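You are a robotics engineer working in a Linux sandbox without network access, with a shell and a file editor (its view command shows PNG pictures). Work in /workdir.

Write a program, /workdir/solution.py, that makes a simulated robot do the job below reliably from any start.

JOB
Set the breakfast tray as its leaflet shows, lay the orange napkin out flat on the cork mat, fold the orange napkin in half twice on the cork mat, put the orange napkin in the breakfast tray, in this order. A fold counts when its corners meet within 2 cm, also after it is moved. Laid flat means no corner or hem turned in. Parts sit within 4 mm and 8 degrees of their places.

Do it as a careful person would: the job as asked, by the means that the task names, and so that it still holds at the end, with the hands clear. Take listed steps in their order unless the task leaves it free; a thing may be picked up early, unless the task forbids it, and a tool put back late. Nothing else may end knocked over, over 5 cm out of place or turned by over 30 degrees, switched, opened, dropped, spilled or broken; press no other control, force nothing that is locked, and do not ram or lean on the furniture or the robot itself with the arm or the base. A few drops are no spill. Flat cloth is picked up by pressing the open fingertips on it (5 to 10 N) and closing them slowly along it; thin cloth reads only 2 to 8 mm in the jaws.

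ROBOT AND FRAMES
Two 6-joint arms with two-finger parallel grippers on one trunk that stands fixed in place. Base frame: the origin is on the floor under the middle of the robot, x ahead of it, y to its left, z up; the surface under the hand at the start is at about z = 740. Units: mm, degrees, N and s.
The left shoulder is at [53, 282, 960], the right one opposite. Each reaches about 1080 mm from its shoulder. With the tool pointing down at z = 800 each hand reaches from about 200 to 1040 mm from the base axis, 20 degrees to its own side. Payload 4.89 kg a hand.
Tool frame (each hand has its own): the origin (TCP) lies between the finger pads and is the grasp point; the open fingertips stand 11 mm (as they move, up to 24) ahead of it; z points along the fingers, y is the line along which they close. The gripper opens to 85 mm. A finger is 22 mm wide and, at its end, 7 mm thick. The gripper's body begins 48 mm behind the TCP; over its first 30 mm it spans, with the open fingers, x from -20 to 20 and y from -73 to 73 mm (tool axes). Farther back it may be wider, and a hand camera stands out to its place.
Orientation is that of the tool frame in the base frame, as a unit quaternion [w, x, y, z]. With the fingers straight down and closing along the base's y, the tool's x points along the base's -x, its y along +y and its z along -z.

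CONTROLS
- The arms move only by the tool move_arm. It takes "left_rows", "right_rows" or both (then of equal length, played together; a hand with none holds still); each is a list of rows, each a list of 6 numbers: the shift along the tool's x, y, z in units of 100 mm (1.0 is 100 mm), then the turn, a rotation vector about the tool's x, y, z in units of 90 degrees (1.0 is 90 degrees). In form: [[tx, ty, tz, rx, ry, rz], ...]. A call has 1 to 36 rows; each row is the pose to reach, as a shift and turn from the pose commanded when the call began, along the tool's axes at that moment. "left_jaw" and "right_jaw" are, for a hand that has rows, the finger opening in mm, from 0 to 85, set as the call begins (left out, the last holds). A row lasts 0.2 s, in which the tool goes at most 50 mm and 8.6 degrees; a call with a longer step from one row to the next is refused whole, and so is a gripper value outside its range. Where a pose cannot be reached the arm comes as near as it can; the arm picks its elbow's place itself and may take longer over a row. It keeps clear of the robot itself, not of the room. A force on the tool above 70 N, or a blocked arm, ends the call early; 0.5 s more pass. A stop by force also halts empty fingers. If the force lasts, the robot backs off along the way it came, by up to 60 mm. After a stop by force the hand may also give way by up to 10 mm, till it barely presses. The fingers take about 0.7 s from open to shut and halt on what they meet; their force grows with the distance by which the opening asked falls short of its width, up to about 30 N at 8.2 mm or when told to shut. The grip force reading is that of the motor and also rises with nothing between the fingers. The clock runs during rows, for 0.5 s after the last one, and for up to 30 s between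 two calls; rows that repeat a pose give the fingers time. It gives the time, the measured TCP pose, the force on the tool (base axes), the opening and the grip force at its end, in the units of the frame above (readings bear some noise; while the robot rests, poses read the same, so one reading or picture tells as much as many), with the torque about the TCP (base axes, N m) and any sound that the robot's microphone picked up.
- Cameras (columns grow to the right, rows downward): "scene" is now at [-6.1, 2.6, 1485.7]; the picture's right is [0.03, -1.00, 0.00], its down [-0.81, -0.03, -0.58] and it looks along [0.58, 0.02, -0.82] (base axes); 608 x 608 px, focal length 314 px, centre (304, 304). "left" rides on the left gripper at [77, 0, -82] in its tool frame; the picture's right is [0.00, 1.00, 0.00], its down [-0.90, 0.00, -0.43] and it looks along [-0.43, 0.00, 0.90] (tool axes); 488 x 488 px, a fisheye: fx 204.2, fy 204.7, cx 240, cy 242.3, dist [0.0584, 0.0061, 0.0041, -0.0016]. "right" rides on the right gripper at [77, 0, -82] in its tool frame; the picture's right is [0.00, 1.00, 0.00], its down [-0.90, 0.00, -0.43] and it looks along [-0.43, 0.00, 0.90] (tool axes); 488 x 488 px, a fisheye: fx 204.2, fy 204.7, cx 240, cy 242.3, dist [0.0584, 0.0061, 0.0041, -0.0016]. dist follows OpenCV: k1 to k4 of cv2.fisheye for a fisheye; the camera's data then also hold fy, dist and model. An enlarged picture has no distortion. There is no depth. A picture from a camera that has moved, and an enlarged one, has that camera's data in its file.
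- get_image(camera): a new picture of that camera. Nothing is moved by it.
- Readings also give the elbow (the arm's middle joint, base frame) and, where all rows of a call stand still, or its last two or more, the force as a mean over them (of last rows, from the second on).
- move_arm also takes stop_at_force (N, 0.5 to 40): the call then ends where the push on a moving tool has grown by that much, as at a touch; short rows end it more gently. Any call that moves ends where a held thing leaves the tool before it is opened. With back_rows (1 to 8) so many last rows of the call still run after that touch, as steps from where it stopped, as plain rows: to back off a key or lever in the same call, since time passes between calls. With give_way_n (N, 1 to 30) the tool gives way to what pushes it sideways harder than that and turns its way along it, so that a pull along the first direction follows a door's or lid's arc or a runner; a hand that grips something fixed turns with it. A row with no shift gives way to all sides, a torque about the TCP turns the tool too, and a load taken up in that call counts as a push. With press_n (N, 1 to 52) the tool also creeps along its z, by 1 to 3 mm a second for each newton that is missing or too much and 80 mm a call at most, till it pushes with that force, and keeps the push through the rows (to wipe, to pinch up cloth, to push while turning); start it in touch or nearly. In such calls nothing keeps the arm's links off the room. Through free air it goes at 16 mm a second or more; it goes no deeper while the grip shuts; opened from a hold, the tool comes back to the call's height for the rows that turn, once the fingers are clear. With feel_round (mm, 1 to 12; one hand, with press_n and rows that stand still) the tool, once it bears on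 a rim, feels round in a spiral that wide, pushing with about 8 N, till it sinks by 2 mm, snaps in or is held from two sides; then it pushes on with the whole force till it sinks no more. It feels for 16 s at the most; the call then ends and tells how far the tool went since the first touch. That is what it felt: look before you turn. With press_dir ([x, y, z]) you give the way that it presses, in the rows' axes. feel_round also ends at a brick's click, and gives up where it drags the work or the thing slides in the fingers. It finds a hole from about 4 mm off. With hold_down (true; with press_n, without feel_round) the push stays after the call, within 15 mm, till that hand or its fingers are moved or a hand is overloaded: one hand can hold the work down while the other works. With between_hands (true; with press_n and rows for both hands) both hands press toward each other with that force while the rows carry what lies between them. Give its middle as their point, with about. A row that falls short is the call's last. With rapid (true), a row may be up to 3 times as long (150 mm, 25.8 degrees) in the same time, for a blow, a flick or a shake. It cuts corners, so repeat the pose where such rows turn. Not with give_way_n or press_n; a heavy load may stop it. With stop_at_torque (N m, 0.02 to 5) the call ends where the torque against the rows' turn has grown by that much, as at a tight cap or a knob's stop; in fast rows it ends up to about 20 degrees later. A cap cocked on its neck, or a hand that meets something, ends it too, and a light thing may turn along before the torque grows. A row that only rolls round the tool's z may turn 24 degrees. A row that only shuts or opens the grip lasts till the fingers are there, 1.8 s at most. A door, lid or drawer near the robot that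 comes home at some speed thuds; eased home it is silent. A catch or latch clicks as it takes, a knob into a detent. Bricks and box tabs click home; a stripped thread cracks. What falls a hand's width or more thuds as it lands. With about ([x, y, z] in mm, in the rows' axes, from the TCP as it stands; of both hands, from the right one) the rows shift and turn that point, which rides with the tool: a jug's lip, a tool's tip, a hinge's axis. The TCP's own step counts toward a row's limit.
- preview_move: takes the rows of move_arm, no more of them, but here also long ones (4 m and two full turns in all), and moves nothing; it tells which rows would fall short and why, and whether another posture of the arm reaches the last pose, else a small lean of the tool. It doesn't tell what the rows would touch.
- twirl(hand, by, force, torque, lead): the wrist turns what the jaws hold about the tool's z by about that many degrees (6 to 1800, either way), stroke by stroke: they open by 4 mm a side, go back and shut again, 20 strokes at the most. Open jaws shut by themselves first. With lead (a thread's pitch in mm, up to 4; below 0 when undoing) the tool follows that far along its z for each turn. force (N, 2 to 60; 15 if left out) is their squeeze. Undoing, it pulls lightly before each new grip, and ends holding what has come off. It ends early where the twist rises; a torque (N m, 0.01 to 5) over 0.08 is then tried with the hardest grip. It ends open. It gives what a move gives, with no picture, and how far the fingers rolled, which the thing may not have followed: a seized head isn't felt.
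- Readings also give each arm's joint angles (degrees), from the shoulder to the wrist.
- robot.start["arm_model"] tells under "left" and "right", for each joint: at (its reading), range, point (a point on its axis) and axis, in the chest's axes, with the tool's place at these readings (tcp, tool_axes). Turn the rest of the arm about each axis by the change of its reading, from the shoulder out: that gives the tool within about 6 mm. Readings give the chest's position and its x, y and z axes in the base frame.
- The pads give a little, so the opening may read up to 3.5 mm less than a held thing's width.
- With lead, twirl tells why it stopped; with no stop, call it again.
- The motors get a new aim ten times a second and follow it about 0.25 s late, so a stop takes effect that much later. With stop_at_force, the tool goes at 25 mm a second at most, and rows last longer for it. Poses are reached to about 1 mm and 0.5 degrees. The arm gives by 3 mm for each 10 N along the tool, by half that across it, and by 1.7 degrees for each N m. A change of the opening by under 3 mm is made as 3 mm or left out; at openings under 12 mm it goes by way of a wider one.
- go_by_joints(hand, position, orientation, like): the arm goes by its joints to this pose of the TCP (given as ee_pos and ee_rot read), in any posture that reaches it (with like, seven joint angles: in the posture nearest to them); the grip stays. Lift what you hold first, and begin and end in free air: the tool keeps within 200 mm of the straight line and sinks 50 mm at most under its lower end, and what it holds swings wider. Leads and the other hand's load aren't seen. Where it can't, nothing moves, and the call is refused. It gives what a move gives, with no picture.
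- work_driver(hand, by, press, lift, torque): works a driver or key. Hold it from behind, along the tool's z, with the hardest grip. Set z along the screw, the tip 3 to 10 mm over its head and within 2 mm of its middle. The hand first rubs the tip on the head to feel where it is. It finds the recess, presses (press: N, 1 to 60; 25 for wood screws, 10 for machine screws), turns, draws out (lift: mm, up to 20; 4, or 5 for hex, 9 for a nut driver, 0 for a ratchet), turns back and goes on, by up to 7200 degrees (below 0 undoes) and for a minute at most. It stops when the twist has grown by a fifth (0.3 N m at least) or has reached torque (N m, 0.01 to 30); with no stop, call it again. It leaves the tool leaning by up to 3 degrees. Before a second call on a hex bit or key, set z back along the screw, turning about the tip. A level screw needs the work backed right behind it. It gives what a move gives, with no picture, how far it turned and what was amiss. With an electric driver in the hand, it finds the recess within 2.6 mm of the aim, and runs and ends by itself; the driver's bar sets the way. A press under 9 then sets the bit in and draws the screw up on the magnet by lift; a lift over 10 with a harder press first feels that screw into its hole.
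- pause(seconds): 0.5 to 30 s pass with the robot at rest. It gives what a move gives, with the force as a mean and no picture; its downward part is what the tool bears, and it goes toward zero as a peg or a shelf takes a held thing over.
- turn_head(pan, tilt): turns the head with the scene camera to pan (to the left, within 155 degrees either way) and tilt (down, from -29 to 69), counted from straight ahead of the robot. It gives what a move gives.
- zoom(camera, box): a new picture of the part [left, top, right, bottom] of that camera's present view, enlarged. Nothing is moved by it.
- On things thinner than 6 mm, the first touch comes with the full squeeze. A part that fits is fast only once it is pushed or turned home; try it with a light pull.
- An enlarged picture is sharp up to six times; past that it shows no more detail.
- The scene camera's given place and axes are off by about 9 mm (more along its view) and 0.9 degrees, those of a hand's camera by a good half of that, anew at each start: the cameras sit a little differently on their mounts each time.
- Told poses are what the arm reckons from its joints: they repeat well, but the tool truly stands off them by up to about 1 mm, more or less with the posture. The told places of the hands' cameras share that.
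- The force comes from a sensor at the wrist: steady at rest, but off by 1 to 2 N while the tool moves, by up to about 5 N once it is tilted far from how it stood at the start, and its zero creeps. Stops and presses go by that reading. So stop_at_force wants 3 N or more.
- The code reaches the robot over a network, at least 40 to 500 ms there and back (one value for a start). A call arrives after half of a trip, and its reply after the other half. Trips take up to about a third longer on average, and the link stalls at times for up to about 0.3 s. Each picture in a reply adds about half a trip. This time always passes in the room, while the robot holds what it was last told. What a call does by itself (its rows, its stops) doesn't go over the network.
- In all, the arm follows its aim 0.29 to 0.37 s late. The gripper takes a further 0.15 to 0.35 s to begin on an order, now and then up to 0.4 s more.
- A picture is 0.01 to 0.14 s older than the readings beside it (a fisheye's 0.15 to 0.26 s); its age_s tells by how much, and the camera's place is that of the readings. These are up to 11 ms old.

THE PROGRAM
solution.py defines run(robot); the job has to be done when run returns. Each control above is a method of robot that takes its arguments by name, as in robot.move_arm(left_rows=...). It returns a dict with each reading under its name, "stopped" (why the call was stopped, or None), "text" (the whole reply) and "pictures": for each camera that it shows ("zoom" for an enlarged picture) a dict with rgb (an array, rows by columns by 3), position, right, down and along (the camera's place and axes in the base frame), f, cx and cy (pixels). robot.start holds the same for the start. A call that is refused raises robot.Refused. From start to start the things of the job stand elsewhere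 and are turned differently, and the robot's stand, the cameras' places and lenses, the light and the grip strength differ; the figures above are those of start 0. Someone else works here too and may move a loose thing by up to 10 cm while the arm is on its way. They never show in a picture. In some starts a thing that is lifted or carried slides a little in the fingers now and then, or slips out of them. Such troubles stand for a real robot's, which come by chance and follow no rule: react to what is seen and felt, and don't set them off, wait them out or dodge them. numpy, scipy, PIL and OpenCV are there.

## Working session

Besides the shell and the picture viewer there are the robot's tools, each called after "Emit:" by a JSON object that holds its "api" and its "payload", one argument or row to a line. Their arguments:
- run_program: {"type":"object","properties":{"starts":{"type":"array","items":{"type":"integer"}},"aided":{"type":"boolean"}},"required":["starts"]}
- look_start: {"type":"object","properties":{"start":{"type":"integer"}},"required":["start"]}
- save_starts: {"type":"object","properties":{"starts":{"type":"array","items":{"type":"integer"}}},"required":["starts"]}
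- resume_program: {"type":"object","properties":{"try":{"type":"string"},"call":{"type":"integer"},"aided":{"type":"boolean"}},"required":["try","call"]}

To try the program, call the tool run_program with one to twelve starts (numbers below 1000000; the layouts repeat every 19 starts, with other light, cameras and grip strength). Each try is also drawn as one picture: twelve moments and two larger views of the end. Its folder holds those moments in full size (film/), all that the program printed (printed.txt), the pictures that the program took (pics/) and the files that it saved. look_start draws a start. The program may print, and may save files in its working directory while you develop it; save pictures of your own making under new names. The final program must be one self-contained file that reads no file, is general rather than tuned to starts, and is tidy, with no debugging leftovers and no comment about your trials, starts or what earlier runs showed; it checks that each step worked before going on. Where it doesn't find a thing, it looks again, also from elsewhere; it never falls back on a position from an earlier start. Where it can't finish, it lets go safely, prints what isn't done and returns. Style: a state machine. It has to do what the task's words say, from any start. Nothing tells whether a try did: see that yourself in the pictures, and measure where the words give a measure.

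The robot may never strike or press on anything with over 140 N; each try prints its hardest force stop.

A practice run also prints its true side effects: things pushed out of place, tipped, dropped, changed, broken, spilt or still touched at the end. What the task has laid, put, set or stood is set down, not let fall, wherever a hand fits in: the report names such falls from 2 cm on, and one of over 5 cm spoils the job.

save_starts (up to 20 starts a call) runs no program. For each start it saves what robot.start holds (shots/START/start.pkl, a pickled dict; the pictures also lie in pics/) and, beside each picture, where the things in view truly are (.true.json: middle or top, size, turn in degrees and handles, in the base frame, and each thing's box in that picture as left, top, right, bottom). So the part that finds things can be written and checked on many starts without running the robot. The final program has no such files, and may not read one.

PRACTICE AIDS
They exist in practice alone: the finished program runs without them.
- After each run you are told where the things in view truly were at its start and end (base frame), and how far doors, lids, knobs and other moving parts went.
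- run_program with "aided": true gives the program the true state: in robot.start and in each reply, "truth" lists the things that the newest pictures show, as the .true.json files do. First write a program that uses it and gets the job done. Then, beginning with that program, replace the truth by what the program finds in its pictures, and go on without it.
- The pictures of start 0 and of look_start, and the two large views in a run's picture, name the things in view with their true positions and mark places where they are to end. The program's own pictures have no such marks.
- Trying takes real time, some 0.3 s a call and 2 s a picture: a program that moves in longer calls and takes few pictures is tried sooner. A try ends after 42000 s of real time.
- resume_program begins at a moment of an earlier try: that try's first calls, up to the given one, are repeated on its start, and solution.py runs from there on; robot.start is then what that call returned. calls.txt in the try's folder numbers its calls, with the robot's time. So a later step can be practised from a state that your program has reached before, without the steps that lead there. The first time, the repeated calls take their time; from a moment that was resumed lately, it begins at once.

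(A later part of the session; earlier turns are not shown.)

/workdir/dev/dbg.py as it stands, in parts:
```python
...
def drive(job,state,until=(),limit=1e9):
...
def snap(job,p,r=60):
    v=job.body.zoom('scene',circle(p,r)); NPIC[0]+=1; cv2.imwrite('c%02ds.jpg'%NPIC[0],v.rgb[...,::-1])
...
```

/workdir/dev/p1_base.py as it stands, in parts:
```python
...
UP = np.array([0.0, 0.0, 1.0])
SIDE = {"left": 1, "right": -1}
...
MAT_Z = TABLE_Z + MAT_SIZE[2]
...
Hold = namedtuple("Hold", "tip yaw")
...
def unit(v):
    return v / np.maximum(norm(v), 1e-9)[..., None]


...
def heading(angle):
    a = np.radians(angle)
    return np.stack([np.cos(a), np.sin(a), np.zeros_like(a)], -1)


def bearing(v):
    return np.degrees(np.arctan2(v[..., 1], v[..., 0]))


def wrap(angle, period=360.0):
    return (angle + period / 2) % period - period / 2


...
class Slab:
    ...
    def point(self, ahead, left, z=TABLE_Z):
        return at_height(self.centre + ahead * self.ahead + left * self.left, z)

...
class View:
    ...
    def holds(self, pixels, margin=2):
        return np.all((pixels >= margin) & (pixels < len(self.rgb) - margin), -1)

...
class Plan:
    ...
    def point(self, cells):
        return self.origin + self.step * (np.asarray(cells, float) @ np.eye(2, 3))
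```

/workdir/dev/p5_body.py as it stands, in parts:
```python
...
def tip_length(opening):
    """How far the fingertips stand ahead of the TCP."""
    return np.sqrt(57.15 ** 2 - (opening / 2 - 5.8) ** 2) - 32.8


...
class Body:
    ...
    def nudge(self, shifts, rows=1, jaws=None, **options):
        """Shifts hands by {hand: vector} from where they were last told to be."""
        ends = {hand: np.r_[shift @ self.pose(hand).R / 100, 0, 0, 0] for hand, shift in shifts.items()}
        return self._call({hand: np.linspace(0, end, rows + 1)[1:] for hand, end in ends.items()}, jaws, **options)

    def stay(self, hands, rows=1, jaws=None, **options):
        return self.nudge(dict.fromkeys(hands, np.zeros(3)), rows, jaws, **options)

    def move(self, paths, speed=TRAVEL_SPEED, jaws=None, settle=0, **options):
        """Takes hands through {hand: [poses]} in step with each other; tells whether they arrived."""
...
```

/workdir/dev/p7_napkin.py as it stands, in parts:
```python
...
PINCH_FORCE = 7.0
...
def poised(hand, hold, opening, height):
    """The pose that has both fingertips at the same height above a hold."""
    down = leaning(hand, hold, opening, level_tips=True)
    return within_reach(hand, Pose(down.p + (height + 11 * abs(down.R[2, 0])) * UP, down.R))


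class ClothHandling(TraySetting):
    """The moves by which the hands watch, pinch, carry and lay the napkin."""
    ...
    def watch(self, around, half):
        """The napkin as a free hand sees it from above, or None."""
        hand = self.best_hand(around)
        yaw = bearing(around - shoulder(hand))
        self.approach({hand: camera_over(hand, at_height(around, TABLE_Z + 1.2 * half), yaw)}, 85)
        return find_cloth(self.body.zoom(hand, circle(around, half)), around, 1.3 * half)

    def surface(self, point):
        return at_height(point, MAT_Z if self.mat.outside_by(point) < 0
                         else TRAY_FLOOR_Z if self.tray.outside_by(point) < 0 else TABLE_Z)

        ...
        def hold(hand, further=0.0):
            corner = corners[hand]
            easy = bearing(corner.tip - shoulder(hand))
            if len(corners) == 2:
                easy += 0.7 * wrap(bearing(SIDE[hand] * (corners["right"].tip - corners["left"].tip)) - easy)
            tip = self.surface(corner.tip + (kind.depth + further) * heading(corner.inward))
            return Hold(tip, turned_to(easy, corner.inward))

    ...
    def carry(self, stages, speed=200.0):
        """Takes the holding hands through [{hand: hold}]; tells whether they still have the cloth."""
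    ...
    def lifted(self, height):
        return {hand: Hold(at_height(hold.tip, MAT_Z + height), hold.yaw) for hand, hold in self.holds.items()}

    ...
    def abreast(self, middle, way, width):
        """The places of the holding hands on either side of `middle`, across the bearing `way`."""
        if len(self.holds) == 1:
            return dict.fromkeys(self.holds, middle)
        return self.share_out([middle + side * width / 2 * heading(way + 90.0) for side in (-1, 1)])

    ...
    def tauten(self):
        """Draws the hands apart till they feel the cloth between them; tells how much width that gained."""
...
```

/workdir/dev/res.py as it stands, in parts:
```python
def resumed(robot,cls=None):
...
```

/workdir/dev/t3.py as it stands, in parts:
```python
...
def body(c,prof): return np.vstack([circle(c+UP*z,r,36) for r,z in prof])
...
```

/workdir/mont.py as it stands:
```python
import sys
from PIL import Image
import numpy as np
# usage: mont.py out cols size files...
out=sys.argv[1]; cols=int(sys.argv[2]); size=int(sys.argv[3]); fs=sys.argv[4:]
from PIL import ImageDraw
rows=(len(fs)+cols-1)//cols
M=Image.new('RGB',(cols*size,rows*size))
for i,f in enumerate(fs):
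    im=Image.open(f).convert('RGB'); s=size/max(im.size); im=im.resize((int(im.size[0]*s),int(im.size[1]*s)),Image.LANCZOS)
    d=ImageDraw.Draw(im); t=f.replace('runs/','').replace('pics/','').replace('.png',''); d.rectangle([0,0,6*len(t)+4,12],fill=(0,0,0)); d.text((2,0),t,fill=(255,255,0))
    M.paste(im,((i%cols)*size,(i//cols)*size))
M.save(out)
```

```bash
cd /workdir/dev; cat p6_tray.py; cat res.py; ls ../runs/030_start7 ../runs/030_start7/film
```

```text
# ----------------------------------------------------------- state machine

PARK_Z = 1120.0
HOVER_Z = 880.0
CARRY_Z = 812.0


class Stuck(Exception):
    """The job cannot be finished."""


class Survey:
    """States that find the mat and the tray. Each state is a method that returns the next one."""

    def __init__(self, body):
        self.body = body
        self.facing = body.readings["head pan, tilt"][0]
        self.mat = self.tray = None
        self.attempts = Counter()

    def attempt(self, what, limit):
        """Counts one more go at something, and tells how many came before."""
        if self.attempts[what] >= limit:
            raise Stuck("could not " + what)
        self.attempts[what] += 1
        return self.attempts[what] - 1

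    def parking(self, hand):
        angle = 1.5 * self.facing + 22 * SIDE[hand]
        return Pose(at_height(shoulder(hand) + 430 * heading(angle), PARK_Z), tool_down(angle + 18 * SIDE[hand]))

    def find_mat(self):
        tries = self.attempt("find the cork mat", 5)
        self.body.travel({hand: self.parking(hand) for hand in SIDE}, PARK_Z)
        self.body.turn_head(self.facing + (0, 25, -25, 50, -50)[tries], 48)
        self.mat = find_slab(self.body.look("scene"), MAT_SIZE, 700 * heading(self.facing), self.facing)
        return self.find_tray if self.mat else self.find_mat

    def find_tray(self):
        tries = self.attempt("find the tray", 8)
        over = self.mat.point(-30, (-350, -500, -200, 0)[tries % 4], 1050)
        self.body.travel({"right": camera_over("right", over, self.mat.yaw)}, 1050, jaws=85, settle=1)
        self.tray = find_slab(self.body.look("right"), TRAY_SIZE, over, self.mat.yaw)
        return self.calibrate_cameras if self.tray else self.find_tray

    def calibrate_cameras(self):
        """Finds how the cameras sit on their mounts, from the tray's and the mat's edges."""
        body, mat = self.body, self.mat
        pictures = [("right", body.zoom("right", circle(self.tray.centre, 235)).picture),
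                    ("scene", body.zoom("scene", circle(mat.centre, 300)).picture)]
        body.travel({"left": camera_over("left", mat.point(-60, 100, 1060), mat.yaw)}, 1060, jaws=85, settle=2)
        pictures.append(("left", body.zoom("left", Slab((420, 420, 0), *mat.place).vertices()).picture))
        for turn, z in ((-75, 910), (0, 870), (85, 910)):
            spots = {hand: mat.point(-160, 160 * side) for hand, side in SIDE.items()}
            body.travel({hand: camera_over(hand, at_height(spots[hand], z), mat.yaw + turn) for hand in SIDE},
                        z, jaws=85, settle=2)
            pictures += [(hand, body.zoom(hand, circle(spots[hand], 110)).picture) for hand in SIDE]
        errors, self.mat, self.tray, seen = calibrate(pictures, mat, self.tray)
        body.errors.update(errors)
        return self.choose_part if seen > 0.6 else self.find_mat


class TraySetting(Survey):
    """States that stand the parts in the tray's rack, with the right hand."""

    def __init__(self, body):
        super().__init__(body)
        self.waiting = list(PARTS)
        self.things = []
        self.target = self.width = None

    @property
    def part(self):
        return self.waiting[0]

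    def loose(self, kind):
        return [thing.foot for thing in self.things if thing.kind == kind]

    def note(self, seen):
        """Updates where the things stand that are not in the rack yet."""
        seats = [seat_of(part, self.tray) for part in PARTS if part not in self.waiting]
        for thing in seen:
            if all(norm(level(thing.foot - seat)) > 20 for seat in seats):
                self.forget(thing.foot)
                if thing.kind != "pot":
                    self.things = [old for old in self.things if old.kind != thing.kind]
                self.things.append(thing)

    def forget(self, place):
        self.things = [thing for thing in self.things if norm(level(thing.foot - place)) > 22]

    def missing(self):
        wanted = Counter(part.kind for part in self.waiting)
        return [kind for kind in wanted if len(self.loose(kind)) != wanted[kind]]

    def choose_part(self):
        if not self.waiting:
            return self.find_napkin
        if self.part.kind in self.missing():
            return self.search_parts
        feet = self.loose(self.part.kind)
        self.target = feet[0]
        return self.tell_salt if len(feet) > 1 else self.pick_part

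    def search_parts(self):
        """Looks over the tray's surroundings, tile by tile, till everything still needed is found."""
        tries = self.attempt("find the " + self.part.name, 5)
        ahead, left, z = ((-70, 0, 1020), (-150, -80, 980), (-120, 150, 980))[tries % 3]
        self.body.travel({"right": camera_over("right", self.tray.point(ahead, left, z), self.tray.yaw)},
                         HOVER_Z, jaws=85, settle=2)
        self.things = []
        for tile in ((-180, 130), (-180, -40), (-180, -210), (-30, -240), (-150, 280), (-30, -70), (-30, 100),
                     (0, 270), (120, -240)):
            centre = self.tray.point(*tile)
            self.note(find_things(self.body.zoom("right", circle(centre + 40 * UP, 115)), centre, 150))
            if not self.missing():
                break
        return self.choose_part

    def tell_salt(self):
        """Looks at both pots from the side; the paler one holds the salt."""
        self.attempt("tell the salt from the pepper", 8)
        shades = []
        for foot in self.loose("pot"):
            others = [thing.foot for thing in self.things if thing.foot is not foot]

            def free_view(turn):
                line = foot + np.outer((30, 50, 70), heading(self.tray.yaw + turn))
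                return min(45, *(norm((line - other)[:, :2]).min() for other in others))

            side = max((-60, 60, -90, 90, -30, 30), key=free_view)
            eye = at_height(foot + 190 * heading(self.tray.yaw + side), HOVER_Z)
            self.body.travel({"right": camera_over("right", eye, self.tray.yaw - 45 * np.sign(side))},
                             HOVER_Z, jaws=85, settle=1)
            view = self.body.zoom("right", circle(foot + 25 * UP, 60))
            seen = nearest(find_things(view, foot, 40, ["pot"]), "pot", foot, 15)
            if seen is None:
                return self.search_parts
            shades.append(paleness(view, seen))
        self.target = self.loose("pot")[int(np.argmax(shades))]
        return self.pick_part if max(shades) > 1.15 * min(shades) else self.search_parts

    def sight(self, pose, jaws):
        """Goes to the pose and gives (view, the target's mark as seen), or None if it has gone."""
        self.body.travel({"right": pose}, pose.p[2], jaws=jaws, settle=2)
        view = self.body.zoom("right", circle(self.target + 40 * UP, 75))
        seen = find_things(view, self.target, 110)
        foot = nearest(seen, self.part.kind, self.target, 18)
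        self.forget(self.target)
        self.note(seen)
        return None if foot is None else (view, foot + SHAPES[self.part.kind].mark * UP)

    def grip_yaw(self, opening):
        others = [thing for thing in self.things if norm(level(thing.foot - self.target)) > 22]
        others += [Thing(part.kind, seat_of(part, self.tray)) for part in PARTS
                   if part not in self.waiting and part.hole != self.part.hole]
        yaws = self.tray.yaw + np.arange(-90, 91, 10)
        return max(yaws, key=lambda yaw: min(finger_room(self.target, yaw, opening, others, self.tray), 12)
                   - 0.01 * abs(yaw - self.tray.yaw))

    def pick_part(self):
        self.attempt("pick up the " + self.part.name, 7)
        body, shape = self.body, SHAPES[self.part.kind]
        opening = 2 * shape.radius + 14
        first = self.sight(camera_over("right", at_height(self.target, HOVER_Z), self.tray.yaw), 85)
        if first is None:
            return self.choose_part
        self.target = first[1] - shape.mark * UP
        grip = tool_down(self.grip_yaw(opening))
        second = self.sight(Pose(at_height(self.target, HOVER_Z - 20), grip), opening)
        if second is None:
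            return self.choose_part
        foot = triangulate([first, second]) - shape.mark * UP
        if not -3 < foot[2] - TABLE_Z < 32 or norm(level(foot - self.target)) > 6:
            return self.choose_part
        lift = self.part.tips + tip_length(2 * shape.radius)
        arrived = (body.move({"right": [Pose(foot + (shape.height + 32) * UP, grip)]})
                   and body.move({"right": [Pose(foot + lift * UP, grip)]}, speed=25, stop_at_force=5))
        if arrived:
            body.stay(["right"], jaws=2 * shape.radius - (5 if self.part.kind == "egg" else 10))
            self.width = body.opening("right")
            if abs(self.width - 2 * shape.radius) < 4.5:
                self.forget(foot)
                return self.carry_part
        self.let_go()
        return self.search_parts

    def let_go(self):
        self.body.stay(["right"], jaws=2 * SHAPES[self.part.kind].radius + 10)
        self.body.move({"right": [self.body.raised("right", HOVER_Z)]}, speed=120, settle=1)

    def holding(self):
        return self.body.opening("right") > self.width - 2

    def carry_part(self):
        """Brings the part over the rack, and takes a fresh look at where the tray stands."""
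        body = self.body
        body.travel({"right": camera_over("right", self.tray.point(-40, RACK_LINE, HOVER_Z + 15), self.tray.yaw)},
                    HOVER_Z, settle=2)
        if self.holding():
            rack = np.array([self.tray.point(a, b, 760) for a in (-130, 130) for b in (-180, 0)])
            tray, seen = refine_slab(body.zoom("right", rack), self.tray)
            if seen > 0.2:
                self.tray = tray
            return self.seat_part
        self.let_go()
        return self.search_parts

    def seat_part(self):
        body, part = self.body, self.part
        home = Pose(seat_of(part, self.tray) + (part.tips + tip_length(self.width)) * UP, tool_down(self.tray.yaw))
        body.travel({"right": Pose(home.p + (RACK_DEPTH + 14) * UP, home.R)}, HOVER_Z + 15, settle=1)
        if self.holding():
            body.move({"right": [Pose(home.p - 3 * UP, home.R)]}, speed=12, stop_at_force=3.5)
            if part.kind != "egg" and body.pose("right").p[2] > home.p[2] + 4:
                body.stay(["right"], 5, press_n=6, feel_round=4)
        self.let_go()
        return self.check_part

    def check_part(self):
        seat = seat_of(self.part, self.tray)
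        view = self.body.zoom("right", circle(seat + 40 * UP, 45))
        if nearest(find_things(view, seat, 50, [self.part.kind]), self.part.kind, seat, 3.5) is None:
            return self.search_parts
        self.waiting.pop(0)
        return self.choose_part



def resumed(robot,cls=None):
    spy=Spy(robot); job=(cls or NapkinServing)(Body(spy)); job.waiting=[]
    e={k:np.array(v) for k,v in {'left': [-1.4241948315405084, 1.0202737639838788, -7.996415757254861, -0.1424157121640339, 0.6787359890110619, -0.00861909547576707], 'right': [0.3911543603285066, -3.25845876689394, -4.885298644425439, 0.010422826059427893, 0.00017405905003454135, -0.2704836728583748], 'scene': [-5.934716698082803, 1.7731843421773956, -11.10802695636811, -0.17504412671131975, 0.10330676241197913, -0.07358517049063157]}.items()}
    job.body.errors.update(e); job.mat=Slab(MAT_SIZE,*[712.4539160407833, 25.454499197132236, 0.08644859177626764]); job.tray=Slab(TRAY_SIZE,*[737.6404744186998, -360.21057472372036, 0.08038536581864225]); job.facing=0.7*job.mat.yaw
    pickle.dump((e,job.mat.place,job.tray.place),open('cal.pkl','wb'))
    for h in SIDE:
        if 0.4<job.body.opening(h)<12:
            p=job.body.pose(h); job.holds[h]=Hold(p.p+24*p.R[:,2],wrap(yaw_of(p)))
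    job.cloth=Cloth(circle(job.mat.point(0,0,MAT_Z),100)); job.napkin=job.cloth.centre
    return spy,job
../runs/030_start7:
c01w.jpg
c02r.jpg
c03r.jpg
c04w.jpg
c05r.jpg
c06r.jpg
c07w.jpg
c08r.jpg
c09r.jpg
c10w.jpg
cal.pkl
calls.txt
film
film.png
log.txt
pics
printed.txt
solution.py

../runs/030_start7/film:
00_178s.png
01_193s.png
02_204s.png
03_216s.png
04_230s.png
05_246s.png
06_246s.png
07_259s.png
08_273s.png
09_289s.png
10_305s.png
11_317s.png
```

```bash
cd /workdir; python3 mont.py pics/m.png 4 400 runs/030_start7/c01w.jpg runs/030_start7/c02r.jpg runs/030_start7/c03r.jpg runs/030_start7/c04w.jpg runs/030_start7/c07w.jpg runs/030_start7/c08r.jpg runs/030_start7/c09r.jpg runs/030_start7/c10w.jpg; ./lg 030_start7 | head -70
```

```text
 [1 186.1s] r=20 r_jaw=85.0 l=20 l_jaw=85.0 | l [779,-13,1039] o85.3 g0.0 | r [458,-579,1120] o84.8 g0.1 
 nap [[568,194,744],[858,180,754],[837,-103,749],[550,-88,744]] 0.97 757.0
 -> cloth 1 area 1.004 [([841,-103],84),([863,188],95),([568,195],86),([551,-86],95)]
STATE take_sides
 [4 192.9s] l=21 l_jaw=42.0 r=21 r_jaw=42.0 | l [607,190,810] o42.0 g0.0 | r [579,-82,810] o42.4 g0.0 
 [5 194.1s] l=2 r=2 | l [607,190,770] o42.0 g0.1 | r [580,-81,770] o42.4 g0.0 
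 nap [[569,196,744],[858,180,754],[837,-103,749],[550,-88,744]] 0.97 757.0
 [6 195.6s] press_n=7.0 l=3 r=3 | l [607,191,766] o42.4 g1.0 | r [581,-81,766] o43.3 g2.0 
 nap [[569,197,743],[858,180,754],[837,-103,749],[550,-88,743]] 0.97 757.0
 [7 201.9s] press_n=7.0 l=3 l_jaw=0.0 r=3 r_jaw=0.0 | l [607,190,768] o2.3 g7.0 | r [581,-81,768] o2.3 g4.9 
 nap [[582,198,744],[843,181,754],[827,-105,748],[568,-89,743]] 0.92 758.0
 [8 203.8s] l=5 r=5 | l [607,191,933] o2.3 g6.9 | r [579,-82,933] o2.3 g5.3 
 nap [[610,195,879],[737,191,750],[724,-91,748],[577,-90,894]] 0.51 923.0
 [9 207.6s] l=14 r=14 | l [906,159,1028] o2.3 g7.1 | r [905,-108,1028] o2.3 g5.8 
 nap [[914,162,974],[933,169,773],[939,-103,756],[910,-115,989]] 0.12 1019.0
 [10 210.1s] stop_at_force=3.5 l=33 r=33 | l [906,171,1028] o2.3 g6.8 | r [905,-121,1028] o2.3 g5.3 
 TEXT stopped in row 9 (left hand): the force on the tool changed by as much as was asked; the commanded pose now lies on the row's line,as far along as the tool got
 nap [[909,171,978],[935,168,774],[926,-102,759],[909,-127,989]] 0.08 1018.0
 -> TAUT gain 19 span 286 [0,-1,0] [0,2,0]
 [11 214.3s] l=16 r=16 | l [640,169,800] o2.1 g6.5 | r [640,-118,799] o2.3 g5.7 
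 nap [[642,171,749],[869,174,754],[883,-107,748],[639,-127,761]] 0.83 789.0
 [12 216.2s] l=5 r=5 | l [632,168,776] o2.7 g8.3 | r [631,-117,773] o2.3 g6.2 
 nap [[623,161,743],[847,175,754],[859,-109,748],[619,-127,744]] 0.82 767.0
 [16 218.5s] l=1 r=1 | l [629,168,769] o2.1 g6.8 | r [630,-117,769] o2.3 g6.2 
 nap [[618,156,743],[839,177,754],[856,-109,748],[617,-127,744]] 0.81 764.0
 [17 219.9s] press_n=7.0 l=2 r=2 | l [629,168,769] o2.1 g7.4 | r [630,-117,768] o2.3 g6.2 
 [18 221.5s] press_n=7.0 l=4 l_jaw=28.0 r=4 r_jaw=28.0 | l [610,168,767] o28.3 g0.4 | r [611,-117,767] o28.8 g0.8 
 nap [[585,155,743],[826,178,754],[845,-108,748],[586,-127,743]] 0.86 766.0
 [19 223.2s] press_n=7.0 l=4 l_jaw=52.0 r=4 r_jaw=52.0 | l [589,168,764] o52.7 g1.4 | r [591,-117,764] o52.1 g0.5 
 nap [[559,154,743],[817,178,754],[835,-108,748],[555,-127,743]] 0.92 763.0
 [20 224.4s] l=2 r=2 | l [588,168,787] o52.5 g0.0 | r [590,-117,787] o51.7 g0.0 
 nap [[560,154,744],[817,178,754],[835,-107,748],[554,-123,744]] 0.91 766.0
STATE inspect_napkin
 [21 230.1s] r=24 r_jaw=85.0 l=24 l_jaw=85.0 | l [778,-14,1039] o85.3 g0.0 | r [461,-580,1121] o85.3 g0.2 
 -> cloth 4 area 0.956 [([836,-108],90),([818,186],97),([550,165],101),([554,-121],101)]
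RESULT inspect_napkin sides [273.7 299.9 268.7 293] gaps [1.2 4.8 1.1 0] | open 0.91 top 766.0 z [744. 754. 748. 744.] d01,12,23,30,02,13 [258.3 285.6 281.5 277.1 379.2 399]
STATE take_sides
 [23 236.7s] r=23 r_jaw=42.0 l=23 l_jaw=42.0 | l [788,180,809] o41.6 g0.0 | r [804,-105,808] o42.4 g0.0 
 [24 238.2s] r=2 l=2 | l [787,180,770] o41.6 g0.0 | r [802,-103,770] o42.4 g0.1 
 nap [[560,154,744],[818,176,744],[835,-107,748],[554,-123,744]] 0.91 766.0
 [25 239.7s] press_n=7.0 r=3 l=3 | l [787,181,766] o42.0 g1.9 | r [802,-103,766] o42.8 g1.9 
 nap [[560,154,744],[818,178,743],[836,-108,743],[554,-123,744]] 0.91 766.0
 [26 245.9s] press_n=7.0 r=3 r_jaw=0.0 l=3 l_jaw=0.0 | l [787,180,768] o3.1 g3.0 | r [803,-103,768] o3.1 g5.9 
 nap [[560,154,744],[801,177,743],[819,-109,743],[561,-125,744]] 0.89 760.0
 [27 247.8s] r=5 l=5 | l [786,181,932] o2.1 g25.7 | r [802,-103,932] o2.3 g4.0 
 nap [[646,165,744],[795,177,898],[809,-110,894],[653,-115,744]] 0.54 923.0
 [28 251.2s] r=12 l=12 | l [516,163,1028] o2.1 g25.6 | r [517,-112,1030] o2.3 g3.6 
 nap [[511,161,756],[524,159,993],[525,-120,993],[506,-124,755]] 0.13 1020.0
 [29 253.3s] stop_at_force=3.5 r=33 l=33 | l [516,172,1029] o2.1 g25.8 | r [517,-121,1030] o2.3 g3.7 
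 TEXT stopped in row 7 (right hand): the force on the tool changed by as much as was asked; the commanded pose now lies on the row's line,as far along as the tool got
 nap [[520,159,758],[524,167,994],[526,-126,994],[516,-123,755]] 0.06 1019.0
 -> TAUT gain 12 span 289 [0,-1,-0] [0,1,-0]
 [30 257.5s] r=16 l=16 | l [784,170,801] o2.1 g26.0 | r [785,-119,802] o2.3 g3.4 
 nap [[543,161,744],[793,165,766],[795,-125,767],[541,-124,744]] 0.85 791.0
 [31 259.4s] r=5 l=5 | l [793,170,773] o2.1 g25.6 | r [795,-119,775] o2.7 g5.0 
 nap [[570,165,744],[806,167,744],[807,-125,744],[562,-123,744]] 0.83 768.0
 [34 261.8s] r=1 l=1 | l [794,170,769] o2.1 g26.0 | r [793,-119,771] o4.4 g8.7 
 nap [[571,166,744],[808,166,744],[807,-124,743],[566,-123,744]] 0.81 765.0
 [35 263.0s] press_n=7.0 r=2 l=2 | l [794,170,768] o2.1 g25.9 | r [793,-119,772] o4.4 g8.7 
 nap [[571,166,744],[808,166,744],[807,-124,743],[565,-123,744]] 0.82 766.0
 [36 264.7s] press_n=7.0 r=4 r_jaw=28.0 l=4 l_jaw=28.0 | l [813,169,767] o28.3 g0.6 | r [813,-119,767] o28.3 g0.1 
 nap [[579,169,744],[839,166,743],[838,-123,743],[569,-121,744]] 0.87 772.0
 [37 266.3s] press_n=7.0 r=4 r_jaw=52.0 l=4 l_jaw=52.0 | l [833,170,764] o52.7 g1.5 | r [834,-118,764] o52.7 g0.5 
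 nap [[588,170,744],[872,166,743],[870,-123,743],[577,-119,744]] 0.94 766.0
 [38 267.6s] r=2 l=2 | l [834,170,786] o52.1 g0.1 | r [834,-119,787] o52.5 g0.1 
 nap [[588,170,744],[871,162,744],[869,-119,744],[577,-119,744]] 0.93 769.0
STATE inspect_napkin
 [39 273.3s] r=24 r_jaw=85.0 l=24 l_jaw=85.0 | l [777,-12,1040] o85.3 g0.0 | r [459,-580,1120] o85.3 g0.2 
 -> cloth 7 area 0.966 [([870,-116],89),([871,164],96),([587,170],95),([578,-119],90)]
RESULT inspect_napkin sides [280.2 295.5 265.7 296] gaps [2.6 4.7 7.7 1. ] | open 0.93 top 769.0 z [744. 744. 744. 744.] d01,12,23,30,02,13 [283.1 281. 292. 289.2 403.1 406]
```

View /workdir/pics/m.png

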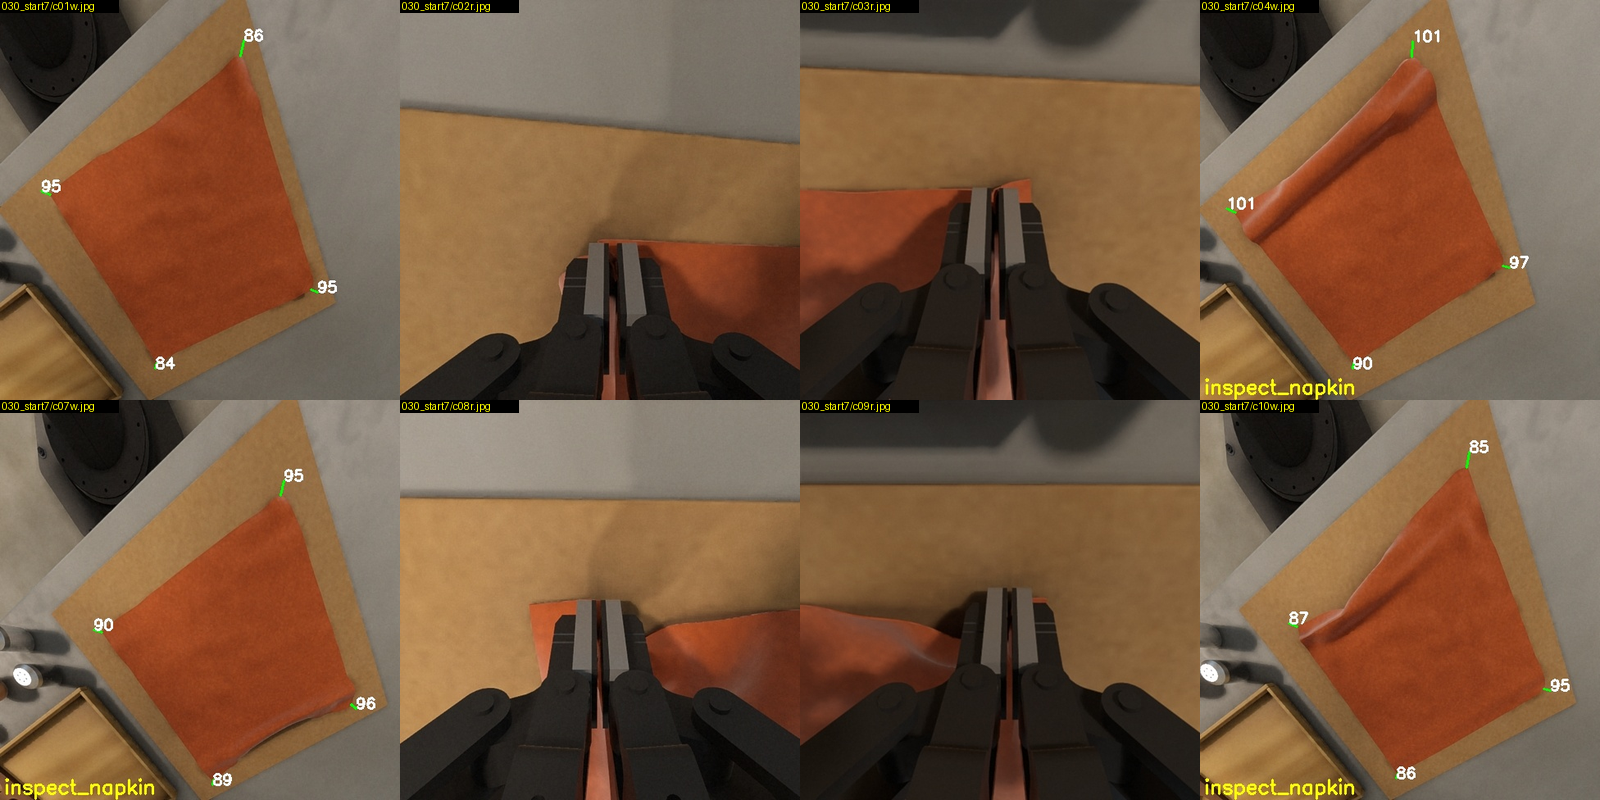

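```bash
cd /workdir; grep -n "def " dev/old_p7b.txt | head -50; sed -n '/def take_next_corner/,/^class NapkinServing/p' dev/old_p7b.txt; cat sm.py; python3 sm.py 022
```

```text
20:def gathered(pinch):
25:def turned_to(yaw, closing):
33:    def __init__(self, body):
37:    def effort(self, tips):
45:    def share_out(self, items, place=lambda item: item):
50:    def best_hand(self, *places):
54:    def approach(self, goals, jaws):
60:    def watch(self, around, half):
67:    def surface(self, point):
71:    def pinch(self, corners, kind, look=False):
76:        def hold(hand, further=0.0):
84:        def pose(hand, height):
104:    def gripping(self):
107:    def carry(self, stages, speed=200.0):
119:    def lifted(self, height):
122:    def release(self, hands=SIDE):
133:    def stroke(self, starts, ways, length, height, opening):
135:        def pose(hand, along):
143:    def abreast(self, middle, way, width):
149:    def lay_effort(self, tail, way, width, length, drag):
156:    def plan_lay(self, width, length, drag, worker):
158:        def cost(option):
171:    def tauten(self):
175:        def wider(by):
178:        def span():
187:    def lay(self, tail, way, width, length, drag, slack=False, by_corners=False):
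189:        def stage(back, height, yaws):
216:    def __init__(self, body):
220:    def find_napkin(self):
229:    def inspect_napkin(self):
243:    def take_heap(self):
248:    def draw_out(self):
262:    def take_tail(self):
268:    def take_edge(self):
288:    def take_hem(self):
296:    def spread(self, width, length, by_corners=False):
312:    def __init__(self, body):
316:    def fold_once(self):
323:        def cost(lay):
345:    def fold_twice(self):
366:    def flatten(self, hand, corner):
375:    def is_square(self):
379:    def check_square(self):
383:    def serve(self):
401:    def check_served(self):
import sys,glob,re
# compact story of each try: states, pinch readings, openness
for d in sorted(glob.glob('runs/%s_*'%sys.argv[1]),key=lambda d:int(re.findall(r'start(\d+)',d)[0])):
    o=[]; op=''; last=''
    for l in open(d+'/log.txt'):
        if l.startswith('STATE'): o.append((op and '(%s)'%op[1:])+' '+l.split()[1]); op=''
        elif 'jaw=0.0' in l and 'press_n' in l:
            if min(map(float,re.findall(r' o(-?[\d.]+)',l)))<1: o.append('[miss]')
        elif l.startswith('     nap'): op=l.split()[-2]
        elif l.startswith('RESULT') and 'd01' in l and 'inspect' not in l:
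            v=sorted(map(float,l.rsplit('[',1)[1].strip(']\n').split())); o.append('{%.0f,%.0f}'%(v[0],v[1]) if 'once' in l else '{%.0f}'%v[-1])
        elif 'TEXT' in l and ('left the' in l or 'reach' in l or 'short' in l or 'stopped' in l.lower()): o.append('!'+('L' if 'left the' in l else 'R' if 'reach' in l else 'S'))
        elif 'Error' in l or 'Stuck' in l: o.append(l.strip()[:80])
        if l.startswith('  ['): last=l.split(']')[0]
    print(d[5:],last,''.join(o).replace('inspect_napkin','INS').replace('take_','').replace('draw_out','draw').replace(' find_mat','').replace(' find_tray','').replace(' calibrate_cameras','').replace('_napkin','').replace('_part',''))
022_start0   [116 309.9s r2253  ONTOP(.22) choose find INS heap(.23) draw(.29) tail(.28) draw(.49) edge!S!R(.64) INS(.65) heap(.57) draw(.25) tail(.26) draw(.55) edge!S!S
022_start1   [103 270.2s r1977 (.2) choose find INS heap(.21) draw(.32) tail(.33) draw(.45) edge!S!S(.97) INS(.95) hem!S(.97) INS(.96) hem!S
022_start2   [92 255.9s r1723  ONTOP(.19) choose find INS heap(.19) draw(.27) tail(.28) draw(.5) tail(.49) draw(.42) tail(.38) draw(.3) tail(.29) draw(.28) tail
022_start3   [105 251.7s r1724  ONTOP(.26) choose find INS heap(.25) draw(.37) tail(.36) draw(.45) edge!S!S(.78) INS(.78) hem!L!S(.94) INS(.93) hem!S(.92) INS
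022_start4   [103 273.8s r1805  ONTOP(.23) choose find INS heap(.23) draw(.33) tail(.35) draw(.57) edge!S!S(.95) INS hem!S(.98) INS(.98) hem!S
022_start5   [100 253.1s r1778 (.18) choose find INS heap(.19) draw(.27) tail(.28) draw(.29) tail(.28) draw(.68) edge!S!S(.96) INS(.96) fold_once{7,25}
022_start7   [102 259.3s r1832 (.22) choose find INS heap(.23) draw(.23) tail(.24) draw(.61) edge!S!S(.98) INS(.97) hem!S(.92) INS(.96) fold_once{3,13}
022_start10   [118 273.4s r1785  ONTOP(.17) choose find INS heap(.18) draw(.26) tail(.27) draw(.46) edge!S!S!R(.95) INS(.94) hem!S(.92) INS(.93) hem!S(.96) INS fold_once{7,15}
022_start11   [98 268.5s r2075 (.2) choose find INS heap(.17) draw(.25) tail(.29) draw(.6) edge!S!S(.65) INS(.67) heap(.6) draw(.35) tail(.34) draw
022_start14   [114 264.4s r1843  ONTOP(.2) choose find INS heap(.18) draw(.29) tail(.28) draw(.43) tail(.43) draw(.4) tail(.42) draw(.46) edge!L(.43) INS(.46) INS heap(.42) draw(.29) tail(.29) draw(.47) tail
022_start15   [125 298.7s r2380 (.19) choose find INS heap(.17) draw(.24) tail(.25) draw(.64) edge!S!S(.59) INS(.61) heap(.56) draw(.32) tail(.35) draw(.47) edge!S!L!S
022_start17   [120 309.4s r2182 (.22) choose find INS heap(.23) draw(.28) tail[miss](.28) INS(.28) heap(.26) draw(.28) tail(.27) draw(.39) tail(.39) draw(.41) tail(.43) draw(.4) edge!S!S
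```

```bash
cd /workdir; sed -n '187,212p;288,310p' dev/old_p7b.txt; for s in 1 4 5 7 10 3; do grep -B1 "RESULT inspect" runs/022_start$s/log.txt | grep -o "cloth [0-9]* area [0-9.]*" | awk -v s=$s '$4>0.7{printf "runs/022_start%s/c%02dw.jpg\n",s,$2}'; done > /tmp/l.txt; python3 mont.py pics/m.png 5 330 $(cat /tmp/l.txt)
```

```text
    def lay(self, tail, way, width, length, drag, slack=False, by_corners=False):
        """Lets the held cloth hang free, then draws it along `way` while lowering it."""
        def stage(back, height, yaws):
            middle = tail + (length - back) * heading(way)
            return {hand: Hold(middle + width / 2 * side + height * UP, yaws[hand]) for hand, side in sides.items()}

        head = tail + length * heading(way)
        sides = {hand: unit(tip - head) for hand, tip in self.abreast(head, way, width).items()}
        if len(sides) == 1:
            hanging = {hand: turned_to(bearing(head - shoulder(hand)), way) for hand in sides}
        else:
            turn = wrap(bearing(sides["left"]) - bearing(self.holds["left"].tip - self.holds["right"].tip))
            hanging = {hand: hold.yaw + turn for hand, hold in self.holds.items()}
        lying = hanging
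        if by_corners:
            hanging = {hand: turned_to(yaw, way) for hand, yaw in hanging.items()}
            lying = {hand: turned_to(yaw, bearing(sides[hand] + heading(way))) for hand, yaw in hanging.items()}
        if not (self.carry([self.lifted(0.7 * length)]) and self.carry([stage(length + drag, length + 20, hanging)] * 5)):
            return False
        if slack:
            width += self.tauten()
        return (self.carry([stage(length + drag, length + 20, hanging), stage(length - 20 + 0.5 * drag, length - 25, hanging),
                            stage(0.5 * drag, 25, lying)], 130)
                and self.carry([stage(15, 15, lying), stage(0, 6, lying), stage(0, 6, lying)], 80))


    def take_hem(self):
        options = [self.share_out([self.cloth.edge(side, HEM_INSET) for side in (hem, hem[::-1])], lambda edge: edge.tip)
                   for hem in self.cloth.hems()]
        edges = min(options, key=lambda option: self.effort({hand: option[hand].tip for hand in option}))
        if self.pinch(edges, AT_EDGE):
            self.spread(norm(edges["left"].tip - edges["right"].tip) - 8, NAPKIN_SIDE - gathered(AT_EDGE))
        return self.inspect_napkin

    def spread(self, width, length, by_corners=False):
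        """Lays the napkin square on the mat by the side that the hands hold, and brushes that side out."""
        self.expected = middle = self.mat.point(-15, 0, MAT_Z)
        lays = [(middle - NAPKIN_SIDE / 2 * heading(way), way, width, length, 60)
                for way in self.mat.yaw + np.arange(0, 360, 90)]
        lay = min(lays, key=lambda lay: self.lay_effort(*lay))
        if self.lay(*lay, slack=True, by_corners=by_corners):
            holds, self.holds = self.holds, {}
            self.body.stay(holds, jaws=PINCH_OPENING)
            ways = {hand: bearing(hold.tip - middle) if by_corners else lay[1] for hand, hold in holds.items()}
            self.stroke(holds, ways, 75, 2.5, PINCH_OPENING)


class NapkinServing(NapkinSpreading):
    """States that fold the napkin and put it in the tray."""
```

View /workdir/pics/m.png

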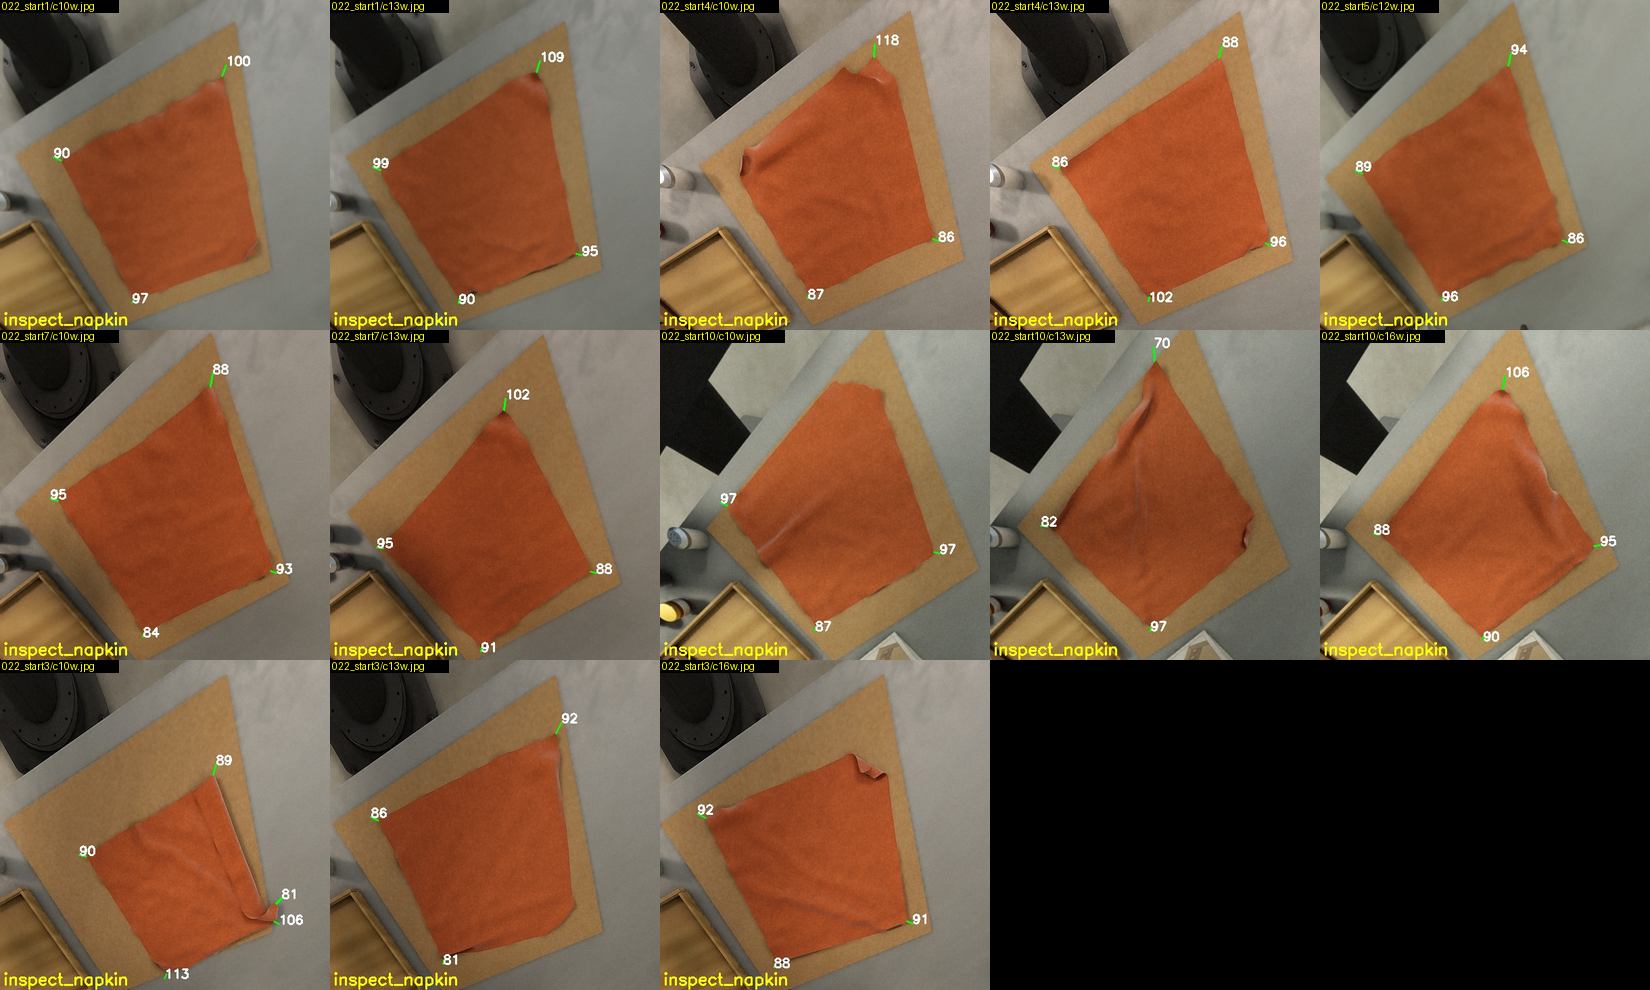

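```bash
cd /workdir
cat > dev/e7.py <<'E'
VAR={}
def smooth_out(self, way):
    for h,x in self.holds.items(): snap(self,x.tip,90)
    holds, self.holds = self.holds, {}
    apart = unit(holds["left"].tip - holds["right"].tip)
    self.body.move({hand: [poised(hand, Hold(self.surface(tip), yaw), 0, 2)] for hand, (tip, yaw) in holds.items()})
    self.body.stay(holds, 2, press_n=PINCH_FORCE)
    openings=(0,24,42,56,68)
    for before,jaws in zip(openings,openings[1:]):
        step=(jaws-before+4)/2*heading(way)+(tip_length(jaws)-tip_length(before))*UP
        self.body.nudge({h: step+2.5*SIDE[h]*apart for h in holds}, 2, jaws, press_n=PINCH_FORCE)
    snap(self,(holds['left'].tip+holds['right'].tip)/2,190)
    self.body.nudge(dict.fromkeys(holds, 25 * UP), 2)
ClothHandling.smooth_out=smooth_out
def lay(self, tail, way, width, length, drag, slack=False, flap=0.0):
        def stages(*path):
            return [{hand: Hold(tail + ahead * heading(way) + width / 2 * side + height * UP, yaws[hand])
                     for hand, side in sides.items()} for ahead, height in path]
        head = tail + length * heading(way)
        sides = {hand: unit(tip - head) for hand, tip in self.abreast(head, way, width).items()}
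        turn = wrap(bearing(sides["left"]) - bearing(self.holds["left"].tip - self.holds["right"].tip))
        yaws = {hand: hold.yaw + turn for hand, hold in self.holds.items()}
        hanging, touching = (-drag, length + 20), (20 - drag / 2, length - 25)
        if not (self.carry([self.lifted(0.7 * length)]) and self.carry(stages(hanging) * 5)):
            return False
        if slack:
            width += self.tauten()
        if VAR['land']=='fwd': landing = (length - drag / 2, 25), (length - 15, 15), (length, 6)
        else: landing = (length - drag / 2, 28), (length + 4, 22), (length+4, 5)
        return self.carry(stages(hanging, touching, landing[0]), 130) and self.carry(stages(*landing[1:], landing[-1]), 80)
ClothHandling.lay=lay
def run(robot):
    spy,job=resumed(robot); job.expected=job.mat.point(0,0,MAT_Z); job.cloth=job.watch(job.expected,250)
    for VAR['land'] in ('vert','fwd','vert','fwd'):
        s=drive(job,job.take_sides,until=('inspect_napkin',)); s=drive(job,s,until=('take_heap','take_sides','fold_once'))
        if s.__name__=='take_heap': break
E
./rs 022_start7 e7.py
```

```text
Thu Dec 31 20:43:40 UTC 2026
```

Emit:
{"api": "resume_program", "payload": {
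  "try": "runs/022_start7",
  "call": 73,
  "aided": true
}}

```text
start 7: the program ran to its end; ended at 357 s after 77 calls; force stops 0; side effects: none; picture: runs/031_start7/film.png
truly, at the start (base frame, mm): egg cup middle [556.0, -425.0, 763.0], turned -90.0 degrees; boiled egg middle [548.0, -316.0, 767.0], turned 102.0 degrees; salt pot middle [523.0, -228.0, 768.0], turned -170.0 degrees; pepper pot middle [577.0, -231.0, 768.0], turned 34.0 degrees; little jam jar middle [612.0, -629.0, 762.0], turned -178.0 degrees; orange napkin middle [715.0, 349.0, 760.0], its own corners [[705.0, 367.0, 741.0], [676.0, 255.0, 743.0], [681.0, 328.0, 787.0], [772.0, 451.0, 741.0]], 22% lying open; cork mat top [713.0, 25.0, 743.0], turned -90.0 degrees; breakfast tray top [738.0, -320.0, 746.0], turned -90.0 degrees; egg ring middle [556.0, -502.0, 746.0], turned -90.0 degrees; breakfast tray middle [738.0, -360.0, 752.0], turned -90.0 degrees
truly, at the end (base frame, mm): egg cup middle [556.0, -425.0, 763.0], turned -90.0 degrees; boiled egg middle [548.0, -316.0, 767.0], turned 102.0 degrees; salt pot middle [523.0, -228.0, 768.0], turned -170.0 degrees; pepper pot middle [577.0, -231.0, 768.0], turned 34.0 degrees; little jam jar middle [612.0, -629.0, 762.0], turned -178.0 degrees; orange napkin middle [713.0, 25.0, 745.0], its own corners [[572.0, 161.0, 744.0], [832.0, 155.0, 744.0], [860.0, -118.0, 744.0], [571.0, -121.0, 752.0]], 92% lying open; cork mat top [713.0, 25.0, 743.0], turned -90.0 degrees; breakfast tray top [738.0, -320.0, 746.0], turned -90.0 degrees; egg ring middle [556.0, -502.0, 746.0], turned -90.0 degrees
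```

```bash
cd /workdir; ./lg 031_start7 | grep -E "RESULT|TAUT|Error"; python3 mont.py pics/m.png 4 360 $(ls runs/031_start7/c*.jpg | tail -n +2)
```

```text
 -> TAUT gain 20 span 287 [0,-1,0] [0,2,-0]
RESULT inspect_napkin sides [283.1 297. 244.1 300] gaps [0.5 4.7 0.4 4] | open 0.89 top 759.0 z [744. 754. 748. 744.] d01,12,23,30,02,13 [208.8 283.2 288.2 286.2 344.2 404]
RESULT inspect_napkin sides [313.1 297.5 168.8 302] gaps [22.6 7.4 1.4 15] | open 0.79 top 771.0 z [747. 744. 746. 744.] d01,12,23,30,02,13 [183.6 216.9 286.9 277. 325.4 346]
 -> TAUT gain 17 span 292 [-0,-2,-0] [0,3,-0]
RESULT inspect_napkin sides [268.2 298.7 228.2 300] gaps [ 3.9 10.4 11.7 0] | open 0.83 top 762.0 z [744. 745. 748. 744.] d01,12,23,30,02,13 [177.6 286.8 277.6 272.7 319.5 389]
 -> TAUT gain 16 span 292 [0,-1,-0] [0,2,-0]
RESULT inspect_napkin sides [281.2 302.9 264.5 289] gaps [4. 1.9 7. 1] | open 0.92 top 759.0 z [744. 744. 744. 752.] d01,12,23,30,02,13 [260.1 274.4 289.1 282.1 401. 379]
```

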